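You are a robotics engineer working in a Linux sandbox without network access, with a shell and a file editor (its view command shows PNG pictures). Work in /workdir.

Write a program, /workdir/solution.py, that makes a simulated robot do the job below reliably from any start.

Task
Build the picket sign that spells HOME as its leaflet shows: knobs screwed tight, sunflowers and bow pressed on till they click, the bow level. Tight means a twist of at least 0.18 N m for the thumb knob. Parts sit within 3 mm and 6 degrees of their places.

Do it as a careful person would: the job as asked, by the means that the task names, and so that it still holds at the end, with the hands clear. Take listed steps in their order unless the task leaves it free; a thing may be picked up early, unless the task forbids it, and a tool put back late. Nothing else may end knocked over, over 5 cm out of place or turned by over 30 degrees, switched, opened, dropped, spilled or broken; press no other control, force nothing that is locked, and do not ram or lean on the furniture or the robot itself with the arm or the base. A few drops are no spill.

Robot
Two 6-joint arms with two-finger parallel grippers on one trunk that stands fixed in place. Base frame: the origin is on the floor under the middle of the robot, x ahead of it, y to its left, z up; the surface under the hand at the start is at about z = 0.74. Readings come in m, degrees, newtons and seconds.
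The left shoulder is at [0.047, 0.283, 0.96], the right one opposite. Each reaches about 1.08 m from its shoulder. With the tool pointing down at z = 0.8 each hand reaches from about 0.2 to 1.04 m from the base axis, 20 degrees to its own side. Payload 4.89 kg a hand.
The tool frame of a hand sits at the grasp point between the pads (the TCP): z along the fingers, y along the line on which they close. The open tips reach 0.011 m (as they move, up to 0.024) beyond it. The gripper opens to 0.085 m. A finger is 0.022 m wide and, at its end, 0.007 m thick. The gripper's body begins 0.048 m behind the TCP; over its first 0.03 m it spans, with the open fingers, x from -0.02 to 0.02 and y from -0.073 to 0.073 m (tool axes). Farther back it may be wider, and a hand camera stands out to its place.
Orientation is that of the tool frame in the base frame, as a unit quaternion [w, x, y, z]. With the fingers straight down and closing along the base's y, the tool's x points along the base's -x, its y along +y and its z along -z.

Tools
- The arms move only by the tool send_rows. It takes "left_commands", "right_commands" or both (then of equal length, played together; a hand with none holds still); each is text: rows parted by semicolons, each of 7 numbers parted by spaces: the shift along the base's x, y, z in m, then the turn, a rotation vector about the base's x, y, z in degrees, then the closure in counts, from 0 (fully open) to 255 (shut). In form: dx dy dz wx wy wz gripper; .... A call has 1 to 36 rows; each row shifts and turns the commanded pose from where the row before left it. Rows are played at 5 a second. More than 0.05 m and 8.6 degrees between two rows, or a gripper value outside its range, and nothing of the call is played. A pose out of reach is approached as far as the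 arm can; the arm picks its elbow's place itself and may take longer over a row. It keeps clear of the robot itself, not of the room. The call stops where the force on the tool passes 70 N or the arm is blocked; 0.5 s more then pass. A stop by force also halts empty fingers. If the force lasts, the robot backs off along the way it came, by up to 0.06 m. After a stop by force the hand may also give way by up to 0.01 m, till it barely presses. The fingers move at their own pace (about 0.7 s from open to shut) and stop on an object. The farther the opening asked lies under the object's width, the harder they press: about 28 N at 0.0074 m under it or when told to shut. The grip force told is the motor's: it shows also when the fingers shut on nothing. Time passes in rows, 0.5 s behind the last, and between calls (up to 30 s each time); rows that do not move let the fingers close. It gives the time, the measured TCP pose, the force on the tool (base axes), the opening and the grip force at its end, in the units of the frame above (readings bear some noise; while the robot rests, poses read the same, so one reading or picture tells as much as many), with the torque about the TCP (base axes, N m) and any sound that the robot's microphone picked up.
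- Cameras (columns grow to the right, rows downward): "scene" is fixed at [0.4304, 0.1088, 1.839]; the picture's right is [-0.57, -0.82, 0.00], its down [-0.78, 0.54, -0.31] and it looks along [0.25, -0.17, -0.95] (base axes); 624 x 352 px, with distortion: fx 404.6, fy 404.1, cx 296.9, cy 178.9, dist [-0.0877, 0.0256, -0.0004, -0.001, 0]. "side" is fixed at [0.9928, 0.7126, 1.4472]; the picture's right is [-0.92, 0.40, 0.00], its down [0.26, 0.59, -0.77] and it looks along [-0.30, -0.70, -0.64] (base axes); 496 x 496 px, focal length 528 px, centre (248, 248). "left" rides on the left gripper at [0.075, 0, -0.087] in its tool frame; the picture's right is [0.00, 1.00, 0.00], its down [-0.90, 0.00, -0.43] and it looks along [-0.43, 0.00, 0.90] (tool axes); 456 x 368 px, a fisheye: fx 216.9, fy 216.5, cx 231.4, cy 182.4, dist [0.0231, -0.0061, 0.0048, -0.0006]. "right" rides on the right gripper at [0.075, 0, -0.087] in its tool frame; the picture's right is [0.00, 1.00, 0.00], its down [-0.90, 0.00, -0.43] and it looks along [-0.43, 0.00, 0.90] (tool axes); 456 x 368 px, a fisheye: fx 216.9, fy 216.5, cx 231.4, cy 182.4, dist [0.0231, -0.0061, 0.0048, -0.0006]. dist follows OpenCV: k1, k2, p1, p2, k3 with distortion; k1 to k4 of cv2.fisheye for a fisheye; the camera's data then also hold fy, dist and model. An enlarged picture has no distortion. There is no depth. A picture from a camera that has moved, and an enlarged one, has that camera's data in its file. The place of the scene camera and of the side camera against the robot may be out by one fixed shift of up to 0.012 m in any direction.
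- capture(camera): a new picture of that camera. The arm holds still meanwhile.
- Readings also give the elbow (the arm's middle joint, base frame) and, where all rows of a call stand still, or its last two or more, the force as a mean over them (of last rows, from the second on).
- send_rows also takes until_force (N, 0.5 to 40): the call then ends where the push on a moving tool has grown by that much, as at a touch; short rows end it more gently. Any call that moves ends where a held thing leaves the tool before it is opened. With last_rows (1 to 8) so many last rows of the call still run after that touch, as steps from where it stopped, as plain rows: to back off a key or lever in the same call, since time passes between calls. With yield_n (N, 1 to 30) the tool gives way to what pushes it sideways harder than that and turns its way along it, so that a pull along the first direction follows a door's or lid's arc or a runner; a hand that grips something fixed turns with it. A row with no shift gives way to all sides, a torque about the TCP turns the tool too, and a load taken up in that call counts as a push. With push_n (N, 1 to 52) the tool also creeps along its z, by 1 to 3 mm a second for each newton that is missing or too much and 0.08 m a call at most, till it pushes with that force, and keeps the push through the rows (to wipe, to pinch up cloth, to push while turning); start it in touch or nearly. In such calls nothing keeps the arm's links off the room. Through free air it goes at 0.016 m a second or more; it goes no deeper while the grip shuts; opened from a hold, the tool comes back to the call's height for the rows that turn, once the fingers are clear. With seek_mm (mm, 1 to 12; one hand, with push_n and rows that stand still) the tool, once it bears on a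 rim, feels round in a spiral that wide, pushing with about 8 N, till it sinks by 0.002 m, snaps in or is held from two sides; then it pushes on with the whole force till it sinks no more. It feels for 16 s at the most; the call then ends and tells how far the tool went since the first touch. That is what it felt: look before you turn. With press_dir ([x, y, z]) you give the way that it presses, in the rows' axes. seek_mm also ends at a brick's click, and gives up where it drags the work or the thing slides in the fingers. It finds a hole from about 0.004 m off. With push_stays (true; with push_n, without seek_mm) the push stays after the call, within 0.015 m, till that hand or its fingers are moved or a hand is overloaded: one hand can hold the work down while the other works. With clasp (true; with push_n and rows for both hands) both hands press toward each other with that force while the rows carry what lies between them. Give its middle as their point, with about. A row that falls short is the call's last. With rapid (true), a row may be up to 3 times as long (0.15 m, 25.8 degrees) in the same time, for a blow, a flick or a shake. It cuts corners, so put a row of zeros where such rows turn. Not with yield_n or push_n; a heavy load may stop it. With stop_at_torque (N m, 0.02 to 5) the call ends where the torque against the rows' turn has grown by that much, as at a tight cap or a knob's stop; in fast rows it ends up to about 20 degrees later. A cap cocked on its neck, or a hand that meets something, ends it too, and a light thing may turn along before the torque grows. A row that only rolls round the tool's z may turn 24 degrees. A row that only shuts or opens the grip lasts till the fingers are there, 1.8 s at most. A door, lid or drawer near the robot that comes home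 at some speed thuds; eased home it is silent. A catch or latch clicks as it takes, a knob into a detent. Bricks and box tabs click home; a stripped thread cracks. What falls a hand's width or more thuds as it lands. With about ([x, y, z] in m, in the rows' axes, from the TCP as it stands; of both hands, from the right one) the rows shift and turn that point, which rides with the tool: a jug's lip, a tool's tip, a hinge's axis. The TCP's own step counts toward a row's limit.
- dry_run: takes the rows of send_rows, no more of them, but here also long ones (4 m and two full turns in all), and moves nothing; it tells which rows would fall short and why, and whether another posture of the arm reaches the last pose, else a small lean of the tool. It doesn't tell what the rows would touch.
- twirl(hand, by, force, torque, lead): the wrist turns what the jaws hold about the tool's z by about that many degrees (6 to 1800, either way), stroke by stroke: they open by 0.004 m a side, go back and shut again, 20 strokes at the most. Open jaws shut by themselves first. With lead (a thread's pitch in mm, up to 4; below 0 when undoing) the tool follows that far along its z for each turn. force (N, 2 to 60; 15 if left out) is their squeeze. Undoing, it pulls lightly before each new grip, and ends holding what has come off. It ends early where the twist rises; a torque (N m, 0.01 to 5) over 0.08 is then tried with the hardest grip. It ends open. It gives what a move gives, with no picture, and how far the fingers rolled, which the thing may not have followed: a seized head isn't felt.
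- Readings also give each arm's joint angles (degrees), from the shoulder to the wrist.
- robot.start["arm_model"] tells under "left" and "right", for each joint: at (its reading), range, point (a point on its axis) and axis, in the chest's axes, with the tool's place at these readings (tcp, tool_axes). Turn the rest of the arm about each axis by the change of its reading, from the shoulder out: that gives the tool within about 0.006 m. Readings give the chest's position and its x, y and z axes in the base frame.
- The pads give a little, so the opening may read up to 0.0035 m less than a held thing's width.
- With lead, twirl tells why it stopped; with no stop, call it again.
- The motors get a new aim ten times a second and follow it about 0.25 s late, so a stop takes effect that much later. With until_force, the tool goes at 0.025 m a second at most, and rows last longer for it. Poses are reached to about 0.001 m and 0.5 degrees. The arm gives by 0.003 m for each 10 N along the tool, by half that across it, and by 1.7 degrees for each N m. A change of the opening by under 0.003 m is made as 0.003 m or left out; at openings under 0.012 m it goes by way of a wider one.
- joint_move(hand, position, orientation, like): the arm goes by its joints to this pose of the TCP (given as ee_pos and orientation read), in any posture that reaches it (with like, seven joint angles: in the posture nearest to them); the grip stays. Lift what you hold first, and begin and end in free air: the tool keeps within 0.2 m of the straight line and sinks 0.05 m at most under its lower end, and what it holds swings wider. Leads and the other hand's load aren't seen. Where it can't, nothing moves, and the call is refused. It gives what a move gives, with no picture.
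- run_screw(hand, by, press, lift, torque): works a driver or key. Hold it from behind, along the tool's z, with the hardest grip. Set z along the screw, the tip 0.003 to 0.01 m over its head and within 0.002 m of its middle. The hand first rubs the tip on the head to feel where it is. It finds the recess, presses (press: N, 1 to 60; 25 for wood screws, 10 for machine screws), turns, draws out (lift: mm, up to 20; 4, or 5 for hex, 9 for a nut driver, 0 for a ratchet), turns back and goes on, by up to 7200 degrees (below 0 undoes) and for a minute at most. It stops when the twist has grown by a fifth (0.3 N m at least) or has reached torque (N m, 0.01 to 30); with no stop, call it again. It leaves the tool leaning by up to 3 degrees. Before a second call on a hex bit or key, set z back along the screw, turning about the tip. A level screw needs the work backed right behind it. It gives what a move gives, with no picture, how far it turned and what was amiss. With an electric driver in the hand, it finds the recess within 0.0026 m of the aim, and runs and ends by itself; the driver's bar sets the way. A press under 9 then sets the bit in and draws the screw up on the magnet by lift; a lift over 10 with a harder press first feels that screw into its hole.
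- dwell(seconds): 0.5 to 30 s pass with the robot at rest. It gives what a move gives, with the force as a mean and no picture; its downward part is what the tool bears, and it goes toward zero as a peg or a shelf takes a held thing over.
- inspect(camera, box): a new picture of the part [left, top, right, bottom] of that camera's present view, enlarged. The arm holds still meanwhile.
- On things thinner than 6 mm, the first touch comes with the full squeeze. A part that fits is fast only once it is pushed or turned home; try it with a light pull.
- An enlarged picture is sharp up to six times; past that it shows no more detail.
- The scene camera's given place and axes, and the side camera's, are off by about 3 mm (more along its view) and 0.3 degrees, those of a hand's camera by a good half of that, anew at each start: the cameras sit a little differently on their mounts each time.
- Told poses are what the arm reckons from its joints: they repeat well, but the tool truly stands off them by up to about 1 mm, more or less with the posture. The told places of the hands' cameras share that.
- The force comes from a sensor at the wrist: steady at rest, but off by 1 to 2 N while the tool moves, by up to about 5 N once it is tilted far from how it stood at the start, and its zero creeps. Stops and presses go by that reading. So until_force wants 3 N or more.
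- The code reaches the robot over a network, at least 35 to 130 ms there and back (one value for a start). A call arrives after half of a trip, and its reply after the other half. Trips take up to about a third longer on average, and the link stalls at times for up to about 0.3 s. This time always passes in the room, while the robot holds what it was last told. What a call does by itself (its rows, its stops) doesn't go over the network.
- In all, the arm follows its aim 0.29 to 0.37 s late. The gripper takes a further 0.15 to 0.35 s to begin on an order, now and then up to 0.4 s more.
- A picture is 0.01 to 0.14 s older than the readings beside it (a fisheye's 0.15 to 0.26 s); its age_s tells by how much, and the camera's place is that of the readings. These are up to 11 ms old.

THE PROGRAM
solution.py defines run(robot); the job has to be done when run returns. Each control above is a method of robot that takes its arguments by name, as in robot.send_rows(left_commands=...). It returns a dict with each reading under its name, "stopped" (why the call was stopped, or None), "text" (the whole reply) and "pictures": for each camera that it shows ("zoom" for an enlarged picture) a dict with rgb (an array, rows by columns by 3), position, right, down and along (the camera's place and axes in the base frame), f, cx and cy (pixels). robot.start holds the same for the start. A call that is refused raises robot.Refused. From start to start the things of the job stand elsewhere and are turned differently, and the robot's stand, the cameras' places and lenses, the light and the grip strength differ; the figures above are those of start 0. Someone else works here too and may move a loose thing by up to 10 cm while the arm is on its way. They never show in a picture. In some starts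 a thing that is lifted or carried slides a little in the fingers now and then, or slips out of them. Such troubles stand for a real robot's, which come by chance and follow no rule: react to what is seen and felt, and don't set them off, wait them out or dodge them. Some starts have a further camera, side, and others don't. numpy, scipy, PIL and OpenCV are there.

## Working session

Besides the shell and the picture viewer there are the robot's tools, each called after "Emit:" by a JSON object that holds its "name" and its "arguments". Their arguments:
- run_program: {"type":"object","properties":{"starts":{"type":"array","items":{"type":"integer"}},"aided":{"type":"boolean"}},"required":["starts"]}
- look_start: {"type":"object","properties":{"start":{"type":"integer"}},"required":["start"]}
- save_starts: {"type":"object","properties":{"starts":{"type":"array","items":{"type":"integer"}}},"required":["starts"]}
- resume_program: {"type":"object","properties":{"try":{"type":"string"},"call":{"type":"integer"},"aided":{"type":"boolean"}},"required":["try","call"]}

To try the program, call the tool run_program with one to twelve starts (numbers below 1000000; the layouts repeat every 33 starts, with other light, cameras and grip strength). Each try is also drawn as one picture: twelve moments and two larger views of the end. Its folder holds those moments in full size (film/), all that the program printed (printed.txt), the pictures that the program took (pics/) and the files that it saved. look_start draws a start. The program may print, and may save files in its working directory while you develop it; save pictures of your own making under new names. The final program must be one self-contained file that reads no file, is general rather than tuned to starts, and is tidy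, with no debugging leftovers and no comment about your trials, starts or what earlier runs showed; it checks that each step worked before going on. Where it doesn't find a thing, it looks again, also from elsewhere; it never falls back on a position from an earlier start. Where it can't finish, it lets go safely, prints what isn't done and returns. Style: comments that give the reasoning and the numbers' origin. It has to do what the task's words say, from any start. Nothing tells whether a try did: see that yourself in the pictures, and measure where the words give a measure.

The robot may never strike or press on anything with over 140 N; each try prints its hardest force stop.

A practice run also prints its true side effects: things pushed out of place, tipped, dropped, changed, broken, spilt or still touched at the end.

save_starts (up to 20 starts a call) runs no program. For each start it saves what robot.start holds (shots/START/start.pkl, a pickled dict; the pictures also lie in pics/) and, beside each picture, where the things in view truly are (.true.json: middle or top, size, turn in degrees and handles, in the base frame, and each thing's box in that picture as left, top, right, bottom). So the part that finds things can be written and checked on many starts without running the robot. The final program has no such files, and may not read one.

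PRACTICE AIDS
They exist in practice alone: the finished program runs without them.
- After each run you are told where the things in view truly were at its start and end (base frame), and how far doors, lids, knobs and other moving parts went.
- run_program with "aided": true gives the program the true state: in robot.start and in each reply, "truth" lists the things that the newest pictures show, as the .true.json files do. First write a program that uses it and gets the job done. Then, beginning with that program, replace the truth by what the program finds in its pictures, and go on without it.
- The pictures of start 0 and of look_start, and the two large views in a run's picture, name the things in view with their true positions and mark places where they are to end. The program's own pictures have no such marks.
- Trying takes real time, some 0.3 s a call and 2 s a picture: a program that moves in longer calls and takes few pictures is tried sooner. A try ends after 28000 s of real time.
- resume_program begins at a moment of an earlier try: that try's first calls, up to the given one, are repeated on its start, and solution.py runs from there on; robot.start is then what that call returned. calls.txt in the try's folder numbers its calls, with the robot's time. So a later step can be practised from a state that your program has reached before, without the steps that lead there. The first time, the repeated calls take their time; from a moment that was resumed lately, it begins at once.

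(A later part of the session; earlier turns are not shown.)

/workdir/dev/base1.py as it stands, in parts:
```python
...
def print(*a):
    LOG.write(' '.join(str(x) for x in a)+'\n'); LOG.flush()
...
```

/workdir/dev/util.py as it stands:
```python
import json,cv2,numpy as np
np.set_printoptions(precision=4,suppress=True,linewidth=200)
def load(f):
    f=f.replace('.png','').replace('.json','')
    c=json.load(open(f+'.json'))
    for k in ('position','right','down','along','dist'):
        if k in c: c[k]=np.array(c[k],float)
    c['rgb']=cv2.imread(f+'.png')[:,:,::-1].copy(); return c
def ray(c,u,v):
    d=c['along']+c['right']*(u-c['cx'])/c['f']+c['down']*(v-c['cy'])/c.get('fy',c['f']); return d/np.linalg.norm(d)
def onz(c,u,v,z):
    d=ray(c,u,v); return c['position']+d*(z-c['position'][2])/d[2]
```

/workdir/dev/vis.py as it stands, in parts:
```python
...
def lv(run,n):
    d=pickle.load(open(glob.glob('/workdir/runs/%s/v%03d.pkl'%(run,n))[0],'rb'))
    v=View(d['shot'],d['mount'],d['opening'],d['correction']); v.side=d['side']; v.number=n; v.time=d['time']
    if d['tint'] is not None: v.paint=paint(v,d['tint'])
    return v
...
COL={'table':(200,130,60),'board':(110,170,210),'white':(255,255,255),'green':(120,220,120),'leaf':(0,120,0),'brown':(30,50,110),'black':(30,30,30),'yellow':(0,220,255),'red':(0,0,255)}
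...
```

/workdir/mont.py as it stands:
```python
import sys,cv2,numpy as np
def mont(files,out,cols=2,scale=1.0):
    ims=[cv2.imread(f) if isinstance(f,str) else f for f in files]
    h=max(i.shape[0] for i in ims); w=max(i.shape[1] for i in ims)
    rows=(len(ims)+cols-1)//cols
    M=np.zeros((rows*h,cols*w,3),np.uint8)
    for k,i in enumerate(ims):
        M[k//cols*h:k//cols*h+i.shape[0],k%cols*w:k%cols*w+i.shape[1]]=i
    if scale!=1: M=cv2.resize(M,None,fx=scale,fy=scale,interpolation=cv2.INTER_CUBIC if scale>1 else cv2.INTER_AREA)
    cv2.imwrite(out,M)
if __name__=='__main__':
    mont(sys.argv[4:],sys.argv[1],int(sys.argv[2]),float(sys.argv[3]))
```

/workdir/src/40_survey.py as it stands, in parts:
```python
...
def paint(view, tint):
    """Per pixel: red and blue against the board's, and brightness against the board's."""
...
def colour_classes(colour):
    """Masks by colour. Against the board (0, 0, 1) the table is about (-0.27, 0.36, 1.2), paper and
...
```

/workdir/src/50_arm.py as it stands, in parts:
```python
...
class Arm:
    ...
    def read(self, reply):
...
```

```bash
cd /workdir && cat runs/008_start6/log.txt | cut -c1-200; for s in 1 4 8; do echo == $s; grep -E "calibrated|located|bounds" runs/008_start$s/log.txt | cut -c1-170; done
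```

```text
  stock back [(0.97, [684.0, -17.0], 0.0)]
  stock rail [(0.94, [850.0, -17.0], 2.0), (0.92, [546.0, -17.0], 2.0)]
  stock white picket [(0.97, [670.0, 373.0], 180.0), (0.59, [632.0, -315.0], 0.0)]
  stock green picket [(0.96, [634.0, -403.0], 0.0), (0.93, [630.0, 283.0], 0.0)]
  stock plaque [(0.91, [816.0, 283.0], 0.0), (0.83, [886.0, -425.0], 130.0), (0.78, [824.0, -225.0], 60.0), (0.76, [874.0, 379.0], 50.0)]
  stock sunflower [(0.9, [752.0, 195.0], 0.0), (0.9, [624.0, 171.0], 0.0), (0.9, [756.0, -227.0], 0.0), (0.75, [690.0, -227.0], 0.0)]
  stock bow [(0.64, [934.0, 219.0], 20.0)]
  stock knob [(0.88, [536.0, -209.0], 0.0), (0.88, [598.0, -189.0], 0.0), (0.85, [546.0, 227.0], 0.0)]
  stock back [(0.96, [684.0, -17.0], 0.0)]
  stock rail [(0.94, [850.0, -17.0], 2.0), (0.86, [546.0, -15.0], 2.0)]
  stock white picket [(0.97, [670.0, 373.0], 180.0), (0.66, [636.0, -315.0], 0.0)]
  stock green picket [(0.95, [634.0, -403.0], 0.0), (0.92, [630.0, 285.0], 0.0)]
  stock plaque [(0.91, [816.0, 283.0], 0.0), (0.83, [886.0, -425.0], 130.0), (0.78, [824.0, -225.0], 60.0), (0.76, [874.0, 379.0], 50.0)]
  stock sunflower [(0.9, [752.0, 195.0], 0.0), (0.9, [624.0, 171.0], 0.0), (0.9, [756.0, -227.0], 0.0), (0.75, [690.0, -227.0], 0.0)]
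  stock bow [(0.64, [934.0, 219.0], 20.0)]
  stock knob [(0.86, [598.0, -189.0], 0.0), (0.8, [538.0, -207.0], 0.0), (0.79, [546.0, 229.0], 0.0), (0.62, [504.0, 279.0], 0.0)]
bounds [np.float64(0.7129999756813049), np.float64(0.6469999551773071)]
calibrated right [-0.345 -0.109  0.876] [ 0.087 -0.038 -0.015] [688.1 -16.7 763.6] tilt 0.1 head 0.04 [-0.118  0.031] [0.48, 0.56, 0.54, 0.69, 0.59, 0.65]
calibrated left [-0.801 -0.104  3.161] [ 0.004  0.009 -0.001] [685.  -13.7 761.5] tilt 0.1 head -0.02 [-0.139 -0.011] [0.45, 0.52, 0.64, 0.63, 0.56, 0.55]
plaque
    refind [(0.8, [-0.0, 1.0], 50.0)]
      flat 0.08 [875.6 380.2 746.2] tilt 0.0 head 52.62 free 0.12 [874.7 380.4 744.8] tilt 13.9 head 53.27
      letters {'H': 0.05, 'M': 0.13, 'E': 0.27}
      flat 0.07 [875.7 380.2 745.8] tilt 0.0 head 52.76 free 0.12 [874.7 380.3 744.8] tilt 13.9 head 53.24
  located plaque [875.7 380.2 745.8] tilt 0.0 head 52.76 share 0.07 covered 0.01 views 24
white picket
    refind [(0.96, [14.0, 0.0], 180.0)]
      flat 0.77 [672.  373.8 756.4] tilt 0.2 head 179.67 free 0.77 [672.  373.8 756.4] tilt 0.2 head 179.66
  located white picket [672.  373.8 756.4] tilt 0.2 head 179.67 share 0.77 covered 0.97 views 27
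green picket
    refind [(0.95, [-9.0, 0.0], 0.0)]
      flat 0.72 [633.  285.9 756.3] tilt 0.2 head -0.04 free 0.71 [633.  285.9 756.3] tilt 0.3 head -0.03
  located green picket [633.  285.9 756.3] tilt 0.2 head -0.04 share 0.72 covered 0.98 views 30
plaque
    refind [(0.88, [-0.0, 1.0], 0.0)]
      flat 0.80 [818.1 286.  747.7] tilt 0.1 head -0.09 free 0.81 [818.1 286.2 747.4] tilt 2.1 head 0.28
      letters {'H': 0.94, 'M': 0.71, 'E': 0.39}
      flat 0.84 [818.  286.  748.2] tilt 0.1 head -0.11 free 0.83 [818.  285.9 748.2] tilt 0.3 head -0.14
  located H [818.  286.  748.2] tilt 0.1 head -0.11 share 0.84 covered 0.97 views 33
knob
    refind [(0.78, [-4.0, -1.0], 0.0)]
      flat 0.61 [503.5 278.6 743.6] tilt 0.0 head 6.59 free 0.76 [511.  278.9 747.3] tilt 48.1 head 12.44
  located knob [511.  278.9 747.3] tilt 48.1 head 12.44 share 0.76 covered 0.99 views 36
knob
    refind [(0.91, [1.0, -1.0], 0.0)]
      flat 0.75 [548.  229.1 748.9] tilt 0.0 head 8.05 free 0.75 [547.7 229.3 749.1] tilt 2.1 head 2.29
  located knob [548.  229.1 748.9] tilt 0.0 head 8.05 share 0.75 covered 0.97 views 39
bow
    refind [(0.57, [4.0, 5.0], 30.0)]
      flat 0.75 [943.3 221.7 740.3] tilt 0.1 head 27.48 free 0.76 [943.4 221.8 740.3] tilt 1.4 head 27.78
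  located bow [943.3 221.7 740.3] tilt 0.1 head 27.48 share 0.75 covered 0.67 views 42
sunflower
    refind [(0.86, [1.0, 1.0], 0.0)]
      flat 0.40 [753.  196.1 748.6] tilt 0.1 head 5.62 free 0.39 [755.1 196.8 748.2] tilt 7.7 head 0.70
  located sunflower [753.  196.1 748.6] tilt 0.1 head 5.62 share 0.40 covered 0.70 views 45
sunflower
    refind [(0.86, [1.0, 1.0], 0.0)]
      flat 0.39 [625.7 172.2 748.9] tilt 0.0 head 2.01 free 0.41 [627.7 172.8 748.7] tilt 7.5 head 5.55
  located sunflower [625.7 172.2 748.9] tilt 0.0 head 2.01 share 0.39 covered 0.71 views 48
rail
    refind [(0.86, [1.0, -2.0], 2.0)]
      flat 0.43 [548.  -16.6 758.3] tilt 0.1 head 0.04 free 0.44 [547.7 -16.6 758.3] tilt 1.8 head 0.05
  located rail [548.  -16.6 758.3] tilt 0.1 head 0.04 share 0.43 covered 0.97 views 51
rail
    refind [(0.84, [1.0, -0.0], 2.0)]
      flat 0.62 [851.4 -17.  758.8] tilt 0.1 head 0.01 free 0.62 [851.5 -17.  758.8] tilt 0.4 head 0.02
  located rail [851.4 -17.  758.8] tilt 0.1 head 0.01 share 0.62 covered 1.00 views 54
knob
    refind [(0.88, [2.0, -1.0], 0.0)]
      flat 0.79 [ 599.9 -188.8  751. ] tilt 0.1 head -6.48 free 0.79 [ 599.6 -188.8  751.1] tilt 1.8 head -19.95
  located knob [ 599.9 -188.8  751. ] tilt 0.1 head -6.48 share 0.79 covered 0.98 views 57
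knob
    refind [(0.89, [-1.0, -1.0], 0.0)]
      flat 0.83 [ 537.8 -207.6  750.9] tilt 0.0 head -5.47 free 0.84 [ 537.8 -207.5  750.9] tilt 0.6 head -5.33
  located knob [ 537.8 -207.6  750.9] tilt 0.0 head -5.47 share 0.83 covered 0.99 views 60
plaque
    refind [(0.72, [-2.0, -2.0], 60.0)]
      flat 0.81 [ 824.2 -226.2  749.7] tilt 0.1 head 62.46 free 0.83 [ 824.4 -226.3  749.3] tilt 2.3 head 62.90
      letters {'H': 0.74, 'M': 0.94, 'E': 0.22}
      flat 0.83 [ 824.1 -226.   750.4] tilt 0.3 head -117.63 free 0.84 [ 824.  -226.   750.4] tilt 0.8 head -117.72
  located M [ 824.1 -226.   750.4] tilt 0.3 head -117.63 share 0.83 covered 0.80 views 63
sunflower
    refind [(0.5, [1.0, -1.0], 0.0)]
      flat 0.39 [ 755.9 -227.2  750.8] tilt 0.1 head -2.52 free 0.39 [ 758.  -227.7  750.3] tilt 6.9 head -1.17
  located sunflower [ 755.9 -227.2  750.8] tilt 0.1 head -2.52 share 0.39 covered 0.27 views 66
sunflower
    refind [(0.84, [1.0, -1.0], 0.0)]
      flat 0.40 [ 690.8 -226.8  750.8] tilt 0.1 head -3.06 free 0.42 [ 692.2 -226.5  750.5] tilt 5.1 head 1.17
  located sunflower [ 690.8 -226.8  750.8] tilt 0.1 head -3.06 share 0.40 covered 0.26 views 69
white picket
    refind [(0.55, [0.0, -1.0], 0.0)]
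      flat 0.68 [ 635.8 -316.7  758.6] tilt 0.1 head 0.04 free 0.68 [ 635.8 -316.7  758.6] tilt 0.2 head 0.04
  located white picket [ 635.8 -316.7  758.6] tilt 0.1 head 0.04 share 0.68 covered 0.18 views 72
green picket
    refind [(0.97, [-9.0, 2.0], 0.0)]
      flat 0.78 [ 635.9 -401.9  758.3] tilt 0.2 head 0.02 free 0.77 [ 635.9 -401.9  758.3] tilt 0.3 head 0.03
  located green picket [ 635.9 -401.9  758.3] tilt 0.2 head 0.02 share 0.78 covered 0.98 views 75
plaque
    refind [(0.87, [-0.0, -2.0], 130.0)]
      flat 0.53 [ 889.3 -426.2  746.1] tilt 0.1 head 135.11 free 0.89 [ 887.9 -426.3  747.7] tilt 11.1 head 133.40
      letters {'H': 0.44, 'M': 0.27, 'E': 0.88}
      flat 0.46 [ 889.8 -426.1  747.6] tilt 0.6 head 134.96 free 0.83 [ 887.9 -426.4  747.9] tilt 11.1 head 133.36
  located E [ 887.9 -426.4  747.9] tilt 11.1 head 133.36 share 0.83 covered 0.98 views 78
== 1
bounds [np.float64(0.7579999923706054), np.float64(0.5948992967605591)]
calibrated right [-0.405 -0.311  2.073] [ 0.142  0.001 -0.016] [632.3  23.3 761.9] tilt 0.1 head 0.28 [-0.1    0.048] [0.55, 0.52, 0.49, 0.61, 0.66, 0.63]
calibrated left [ 1.474 -0.755 -1.643] [0.03  0.081 0.006] [634.2  19.5 760. ] tilt 0.1 head -0.04 [-0.072  0.001] [0.47, 0.53, 0.56, 0.65, 0.57, 0.49]
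  located white picket [609.9 421.9 754.8] tilt 0.2 head 172.35 share 0.69 covered 0.86 views 18
  located wreath [766.8 404.9 747. ] tilt 0.1 head -0.09 share 0.75 covered 0.90 views 21
  located bow [873.2 329.  736.8] tilt 0.2 head 163.99 share 0.72 covered 0.74 views 24
  located green picket [595.9 324.7 755. ] tilt 0.1 head -7.92 share 0.62 covered 0.98 views 27
  located H [766.9 319.6 746.9] tilt 0.2 head -0.12 share 0.81 covered 0.99 views 30
  located sunflower [692.  245.5 746.6] tilt 0.1 head 1.72 share 0.37 covered 0.65 views 33
  located knob [572.  229.6 747.5] tilt 0.0 head 6.94 share 0.76 covered 0.97 views 36
  located sunflower [621.  201.8 747.1] tilt 0.1 head 6.26 share 0.37 covered 0.55 views 39
  located knob [488.  189.5 747.4] tilt 0.0 head 6.61 share 0.73 covered 0.98 views 42
  located rail [494.6  19.8 754.4] tilt 0.2 head -0.07 share 0.35 covered 1.00 views 45
  located rail [795.2  23.6 756.9] tilt 0.1 head 0.29 share 0.52 covered 0.99 views 48
  located knob [ 604.3 -171.9  749.7] tilt 0.0 head -7.37 share 0.77 covered 0.98 views 51
  located sunflower [ 691.4 -196.8  749.1] tilt 0.0 head -3.29 share 0.39 covered 0.22 views 54
  located knob [ 549.4 -217.9  749.9] tilt 0.1 head -1.94 share 0.73 covered 0.99 views 57
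  located M [ 868.3 -221.6  740. ] tilt 0.1 head 2.34 share 0.80 covered 0.99 views 60
  located white picket [ 580.6 -276.9  757.4] tilt 0.2 head 0.23 share 0.64 covered 0.97 views 63
  located E [ 893.  -356.8  740.2] tilt 0.1 head -161.01 share 0.84 covered 0.99 views 66
  located sunflower [ 513.5 -393.   749.6] tilt 0.0 head -6.07 share 0.43 covered 0.17 views 69
  located green picket [ 680.4 -393.2  753.3] tilt 19.7 head 3.45 share 0.76 covered 0.97 views 72
== 4
bounds [np.float64(0.7624352931976318), np.float64(0.5960000157356262)]
calibrated right [-0.029 -0.89   0.838] [-0.001  0.082  0.025] [686.8  35.7 762.7] tilt 0.1 head 0.18 [-0.073  0.034] [0.45, 0.5, 0.57, 0.65, 0.54, 0.64]
calibrated left [ 1.027 -0.049 -3.074] [ 0.051  0.005 -0.023] [687.4  33.4 761.6] tilt 0.1 head 0.27 [-0.09  -0.005] [0.47, 0.54, 0.63, 0.64, 0.6, 0.57]
  located white picket [620.3 427.3 756.3] tilt 0.1 head 170.55 share 0.68 covered 0.97 views 18
  located wreath [855.3 418.6 748.6] tilt 0.1 head 27.87 share 0.77 covered 0.94 views 21
  located green picket [635.3 333.5 756.2] tilt 0.1 head 0.23 share 0.59 covered 0.98 views 24
  located H [820.1 333.3 748.4] tilt 0.2 head -179.77 share 0.79 covered 0.97 views 27
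  located bow [890.2 264.2 740.4] tilt 0.0 head 170.17 share 0.44 covered 0.86 views 30
  located knob [557.  254.3 748.9] tilt 0.1 head 5.99 share 0.60 covered 0.97 views 33
  located sunflower [696.2 251.6 747.5] tilt 0.0 head -4.86 share 0.35 covered 0.71 views 36
  located sunflower [755.  243.4 748.6] tilt 0.1 head 0.66 share 0.37 covered 0.69 views 39
  located knob [549.9 210.4 749.1] tilt 0.1 head 5.66 share 0.61 covered 0.99 views 42
  located rail [547.5  33.6 756.3] tilt 0.1 head 0.32 share 0.46 covered 1.00 views 45
  located rail [852.7  33.7 756.9] tilt 15.7 head 0.25 share 0.53 covered 0.93 views 48
  located knob [ 522.8 -149.4  749.8] tilt 0.0 head -7.77 share 0.73 covered 1.00 views 51
  located sunflower [ 754.7 -174.2  749.8] tilt 0.1 head -0.79 share 0.39 covered 0.33 views 54
  located sunflower [ 689.8 -174.2  749.6] tilt 0.0 head -0.84 share 0.36 covered 0.33 views 57
  located knob [ 624.9 -174.4  749.8] tilt 0.1 head -0.62 share 0.67 covered 0.97 views 60
  located E [1025.6 -207.   740.6] tilt 0.5 head 63.93 share 0.80 covered 0.99 views 63
  located white picket [ 691.9 -256.5  756.4] tilt 3.9 head -12.85 share 0.72 covered 0.97 views 66
  located M [ 883.9 -366.5  748. ] tilt 13.5 head 9.85 share 0.80 covered 0.96 views 69
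  located green picket [ 708.  -370.3  758.1] tilt 0.3 head 5.75 share 0.59 covered 0.97 views 72
== 8
bounds [np.float64(0.7697948217391968), np.float64(0.6919999122619629)]
calibrated right [-0.316  0.111  1.853] [ 0.029  0.007 -0.022] [787.3 -66.2 762.1] tilt 0.1 head 0.11 [-0.082  0.039] [0.55, 0.6, 0.54, 0.68, 0.71, 0.62]
calibrated left [ 1.145 -0.215 -0.307] [0.053 0.087 0.019] [786.9 -63.1 760.3] tilt 0.1 head 0.22 [-0.076 -0.047] [0.52, 0.55, 0.58, 0.4, 0.63, 0.52]
  located white picket [734.3 321.  755.8] tilt 0.1 head 0.16 share 0.68 covered 0.98 views 30
  located wreath [941.2 312.6 747.6] tilt 0.4 head 148.70 share 0.87 covered 0.93 views 33
  located green picket [734.4 236.1 755.5] tilt 0.1 head 0.17 share 0.65 covered 0.98 views 36
  located H [920.7 227.5 747.3] tilt 0.2 head 99.31 share 0.81 covered 0.96 views 39
  located bow [1034.2  204.3  739.9] tilt 0.1 head 150.03 share 0.66 covered 0.79 views 42
  located knob [611.4 179.  745.8] tilt 46.8 head 10.10 share 0.77 covered 1.00 views 45
  located knob [720.2 158.3 748.2] tilt 0.1 head 3.95 share 0.74 covered 0.96 views 48
  located sunflower [789.2 146.2 748. ] tilt 0.1 head 5.16 share 0.37 covered 0.59 views 51
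  located sunflower [854.5 146.5 747.8] tilt 0.1 head 4.63 share 0.38 covered 0.67 views 54
  located rail [950.2 -66.2 757. ] tilt 0.1 head 0.14 share 0.68 covered 0.97 views 57
  located rail [647.2 -66.2 757.2] tilt 0.1 head 0.17 share 0.50 covered 0.92 views 60
  located E [ 957.3 -305.6  749.7] tilt 0.3 head -175.75 share 0.77 covered 0.97 views 64
  located knob [ 698.1 -308.3  749.9] tilt 0.0 head -4.06 share 0.76 covered 0.92 views 67
  located knob [ 617.1 -310.4  749.7] tilt 0.0 head -6.14 share 0.77 covered 0.85 views 70
  located white picket [ 735.2 -366.3  757.1] tilt 0.0 head 0.10 share 0.68 covered 0.97 views 73
  located M [ 994.7 -483.5  745.9] tilt 10.0 head 25.64 share 0.83 covered 0.98 views 76
  located green picket [ 767.9 -497.9  751.8] tilt 6.8 head 37.79 share 0.67 covered 0.98 views 79
```

```bash
cd /workdir && cat > dev/t7.py <<'EOF'
exec(open('/workdir/dev/vis.py').read())
ims=[]
for run,n in (('008_start6',66),('008_start6',67),('008_start6',68),('008_start6',72),('008_start6',73),('008_start6',74),('008_start1',70),('008_start6',46)):
    v=lv(run,n); im=v.rgb.astype(np.uint8)[:,:,::-1]
    cl=colour_classes(v.paint); m=np.full(im.shape,128,np.uint8)
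    for k,c in COL.items(): m[cl[k]]=c
    ims.append(np.vstack([cv2.resize(im,(200,200),interpolation=3),cv2.resize(m,(200,200),interpolation=0)]))
    h,w=im.shape[:2]
    for p in ((.5,.36),(.5,.3),(.38,.5)): print(n,v.rgb[int(h*p[1]),int(w*p[0])],v.paint[int(h*p[1]),int(w*p[0])],end=' | ')
    print()
cv2.imwrite('m.png',np.hstack(ims))
EOF
python3 dev/t7.py
```

```text
66 [171. 134.  98.] [0.0229 0.0207 0.8002] | 66 [233. 177. 116.] [ 0.0513 -0.0894  1.0711] | 66 [220. 176. 120.] [ 0.0016 -0.0255  1.0428] | 
67 [204.  79.   0.] [ 0.679  -2.0488  0.5366] | 67 [220. 124.  46.] [ 0.3068 -0.5442  0.7483] | 67 [255. 216.  80.] [-0.051  -0.623   1.0229] | 
68 [242. 155.  38.] [ 0.2175 -0.986   0.9513] | 68 [232. 147.  21.] [ 0.2238 -1.361   0.8874] | 68 [240. 155.  38.] [ 0.2113 -0.9704  0.9489] | 
72 [255. 254. 236.] [-0.2114  0.2644  1.5804] | 72 [255. 255. 255.] [-0.2166  0.333   1.6321] | 72 [165. 180. 140.] [-0.295   0.0966  1.0423] | 
73 [255. 255. 255.] [-0.2166  0.3345  1.2853] | 73 [255. 254. 255.] [-0.2156  0.3345  1.2854] | 73 [215. 202. 182.] [-0.1541  0.2304  0.9937] | 
74 [254. 242. 220.] [-0.1735  0.2388  1.4097] | 74 [255. 255. 239.] [-0.216   0.2708  1.4677] | 74 [ 99. 104.  79.] [-0.261   0.0779  0.5504] | 
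70 [255. 255. 166.] [-0.1623 -0.1026  1.2213] | 70 [150.  59.  15.] [ 0.6606 -0.7347  0.4139] | 70 [255. 230. 125.] [-0.0678 -0.2629  1.103 ] | 
46 [233. 153.  37.] [ 0.2186 -1.0044  1.1041] | 46 [79. 31.  7.] [ 0.6338 -0.7055  0.3119] | 46 [209. 133.  28.] [ 0.2345 -1.0487  0.9873] | 
```

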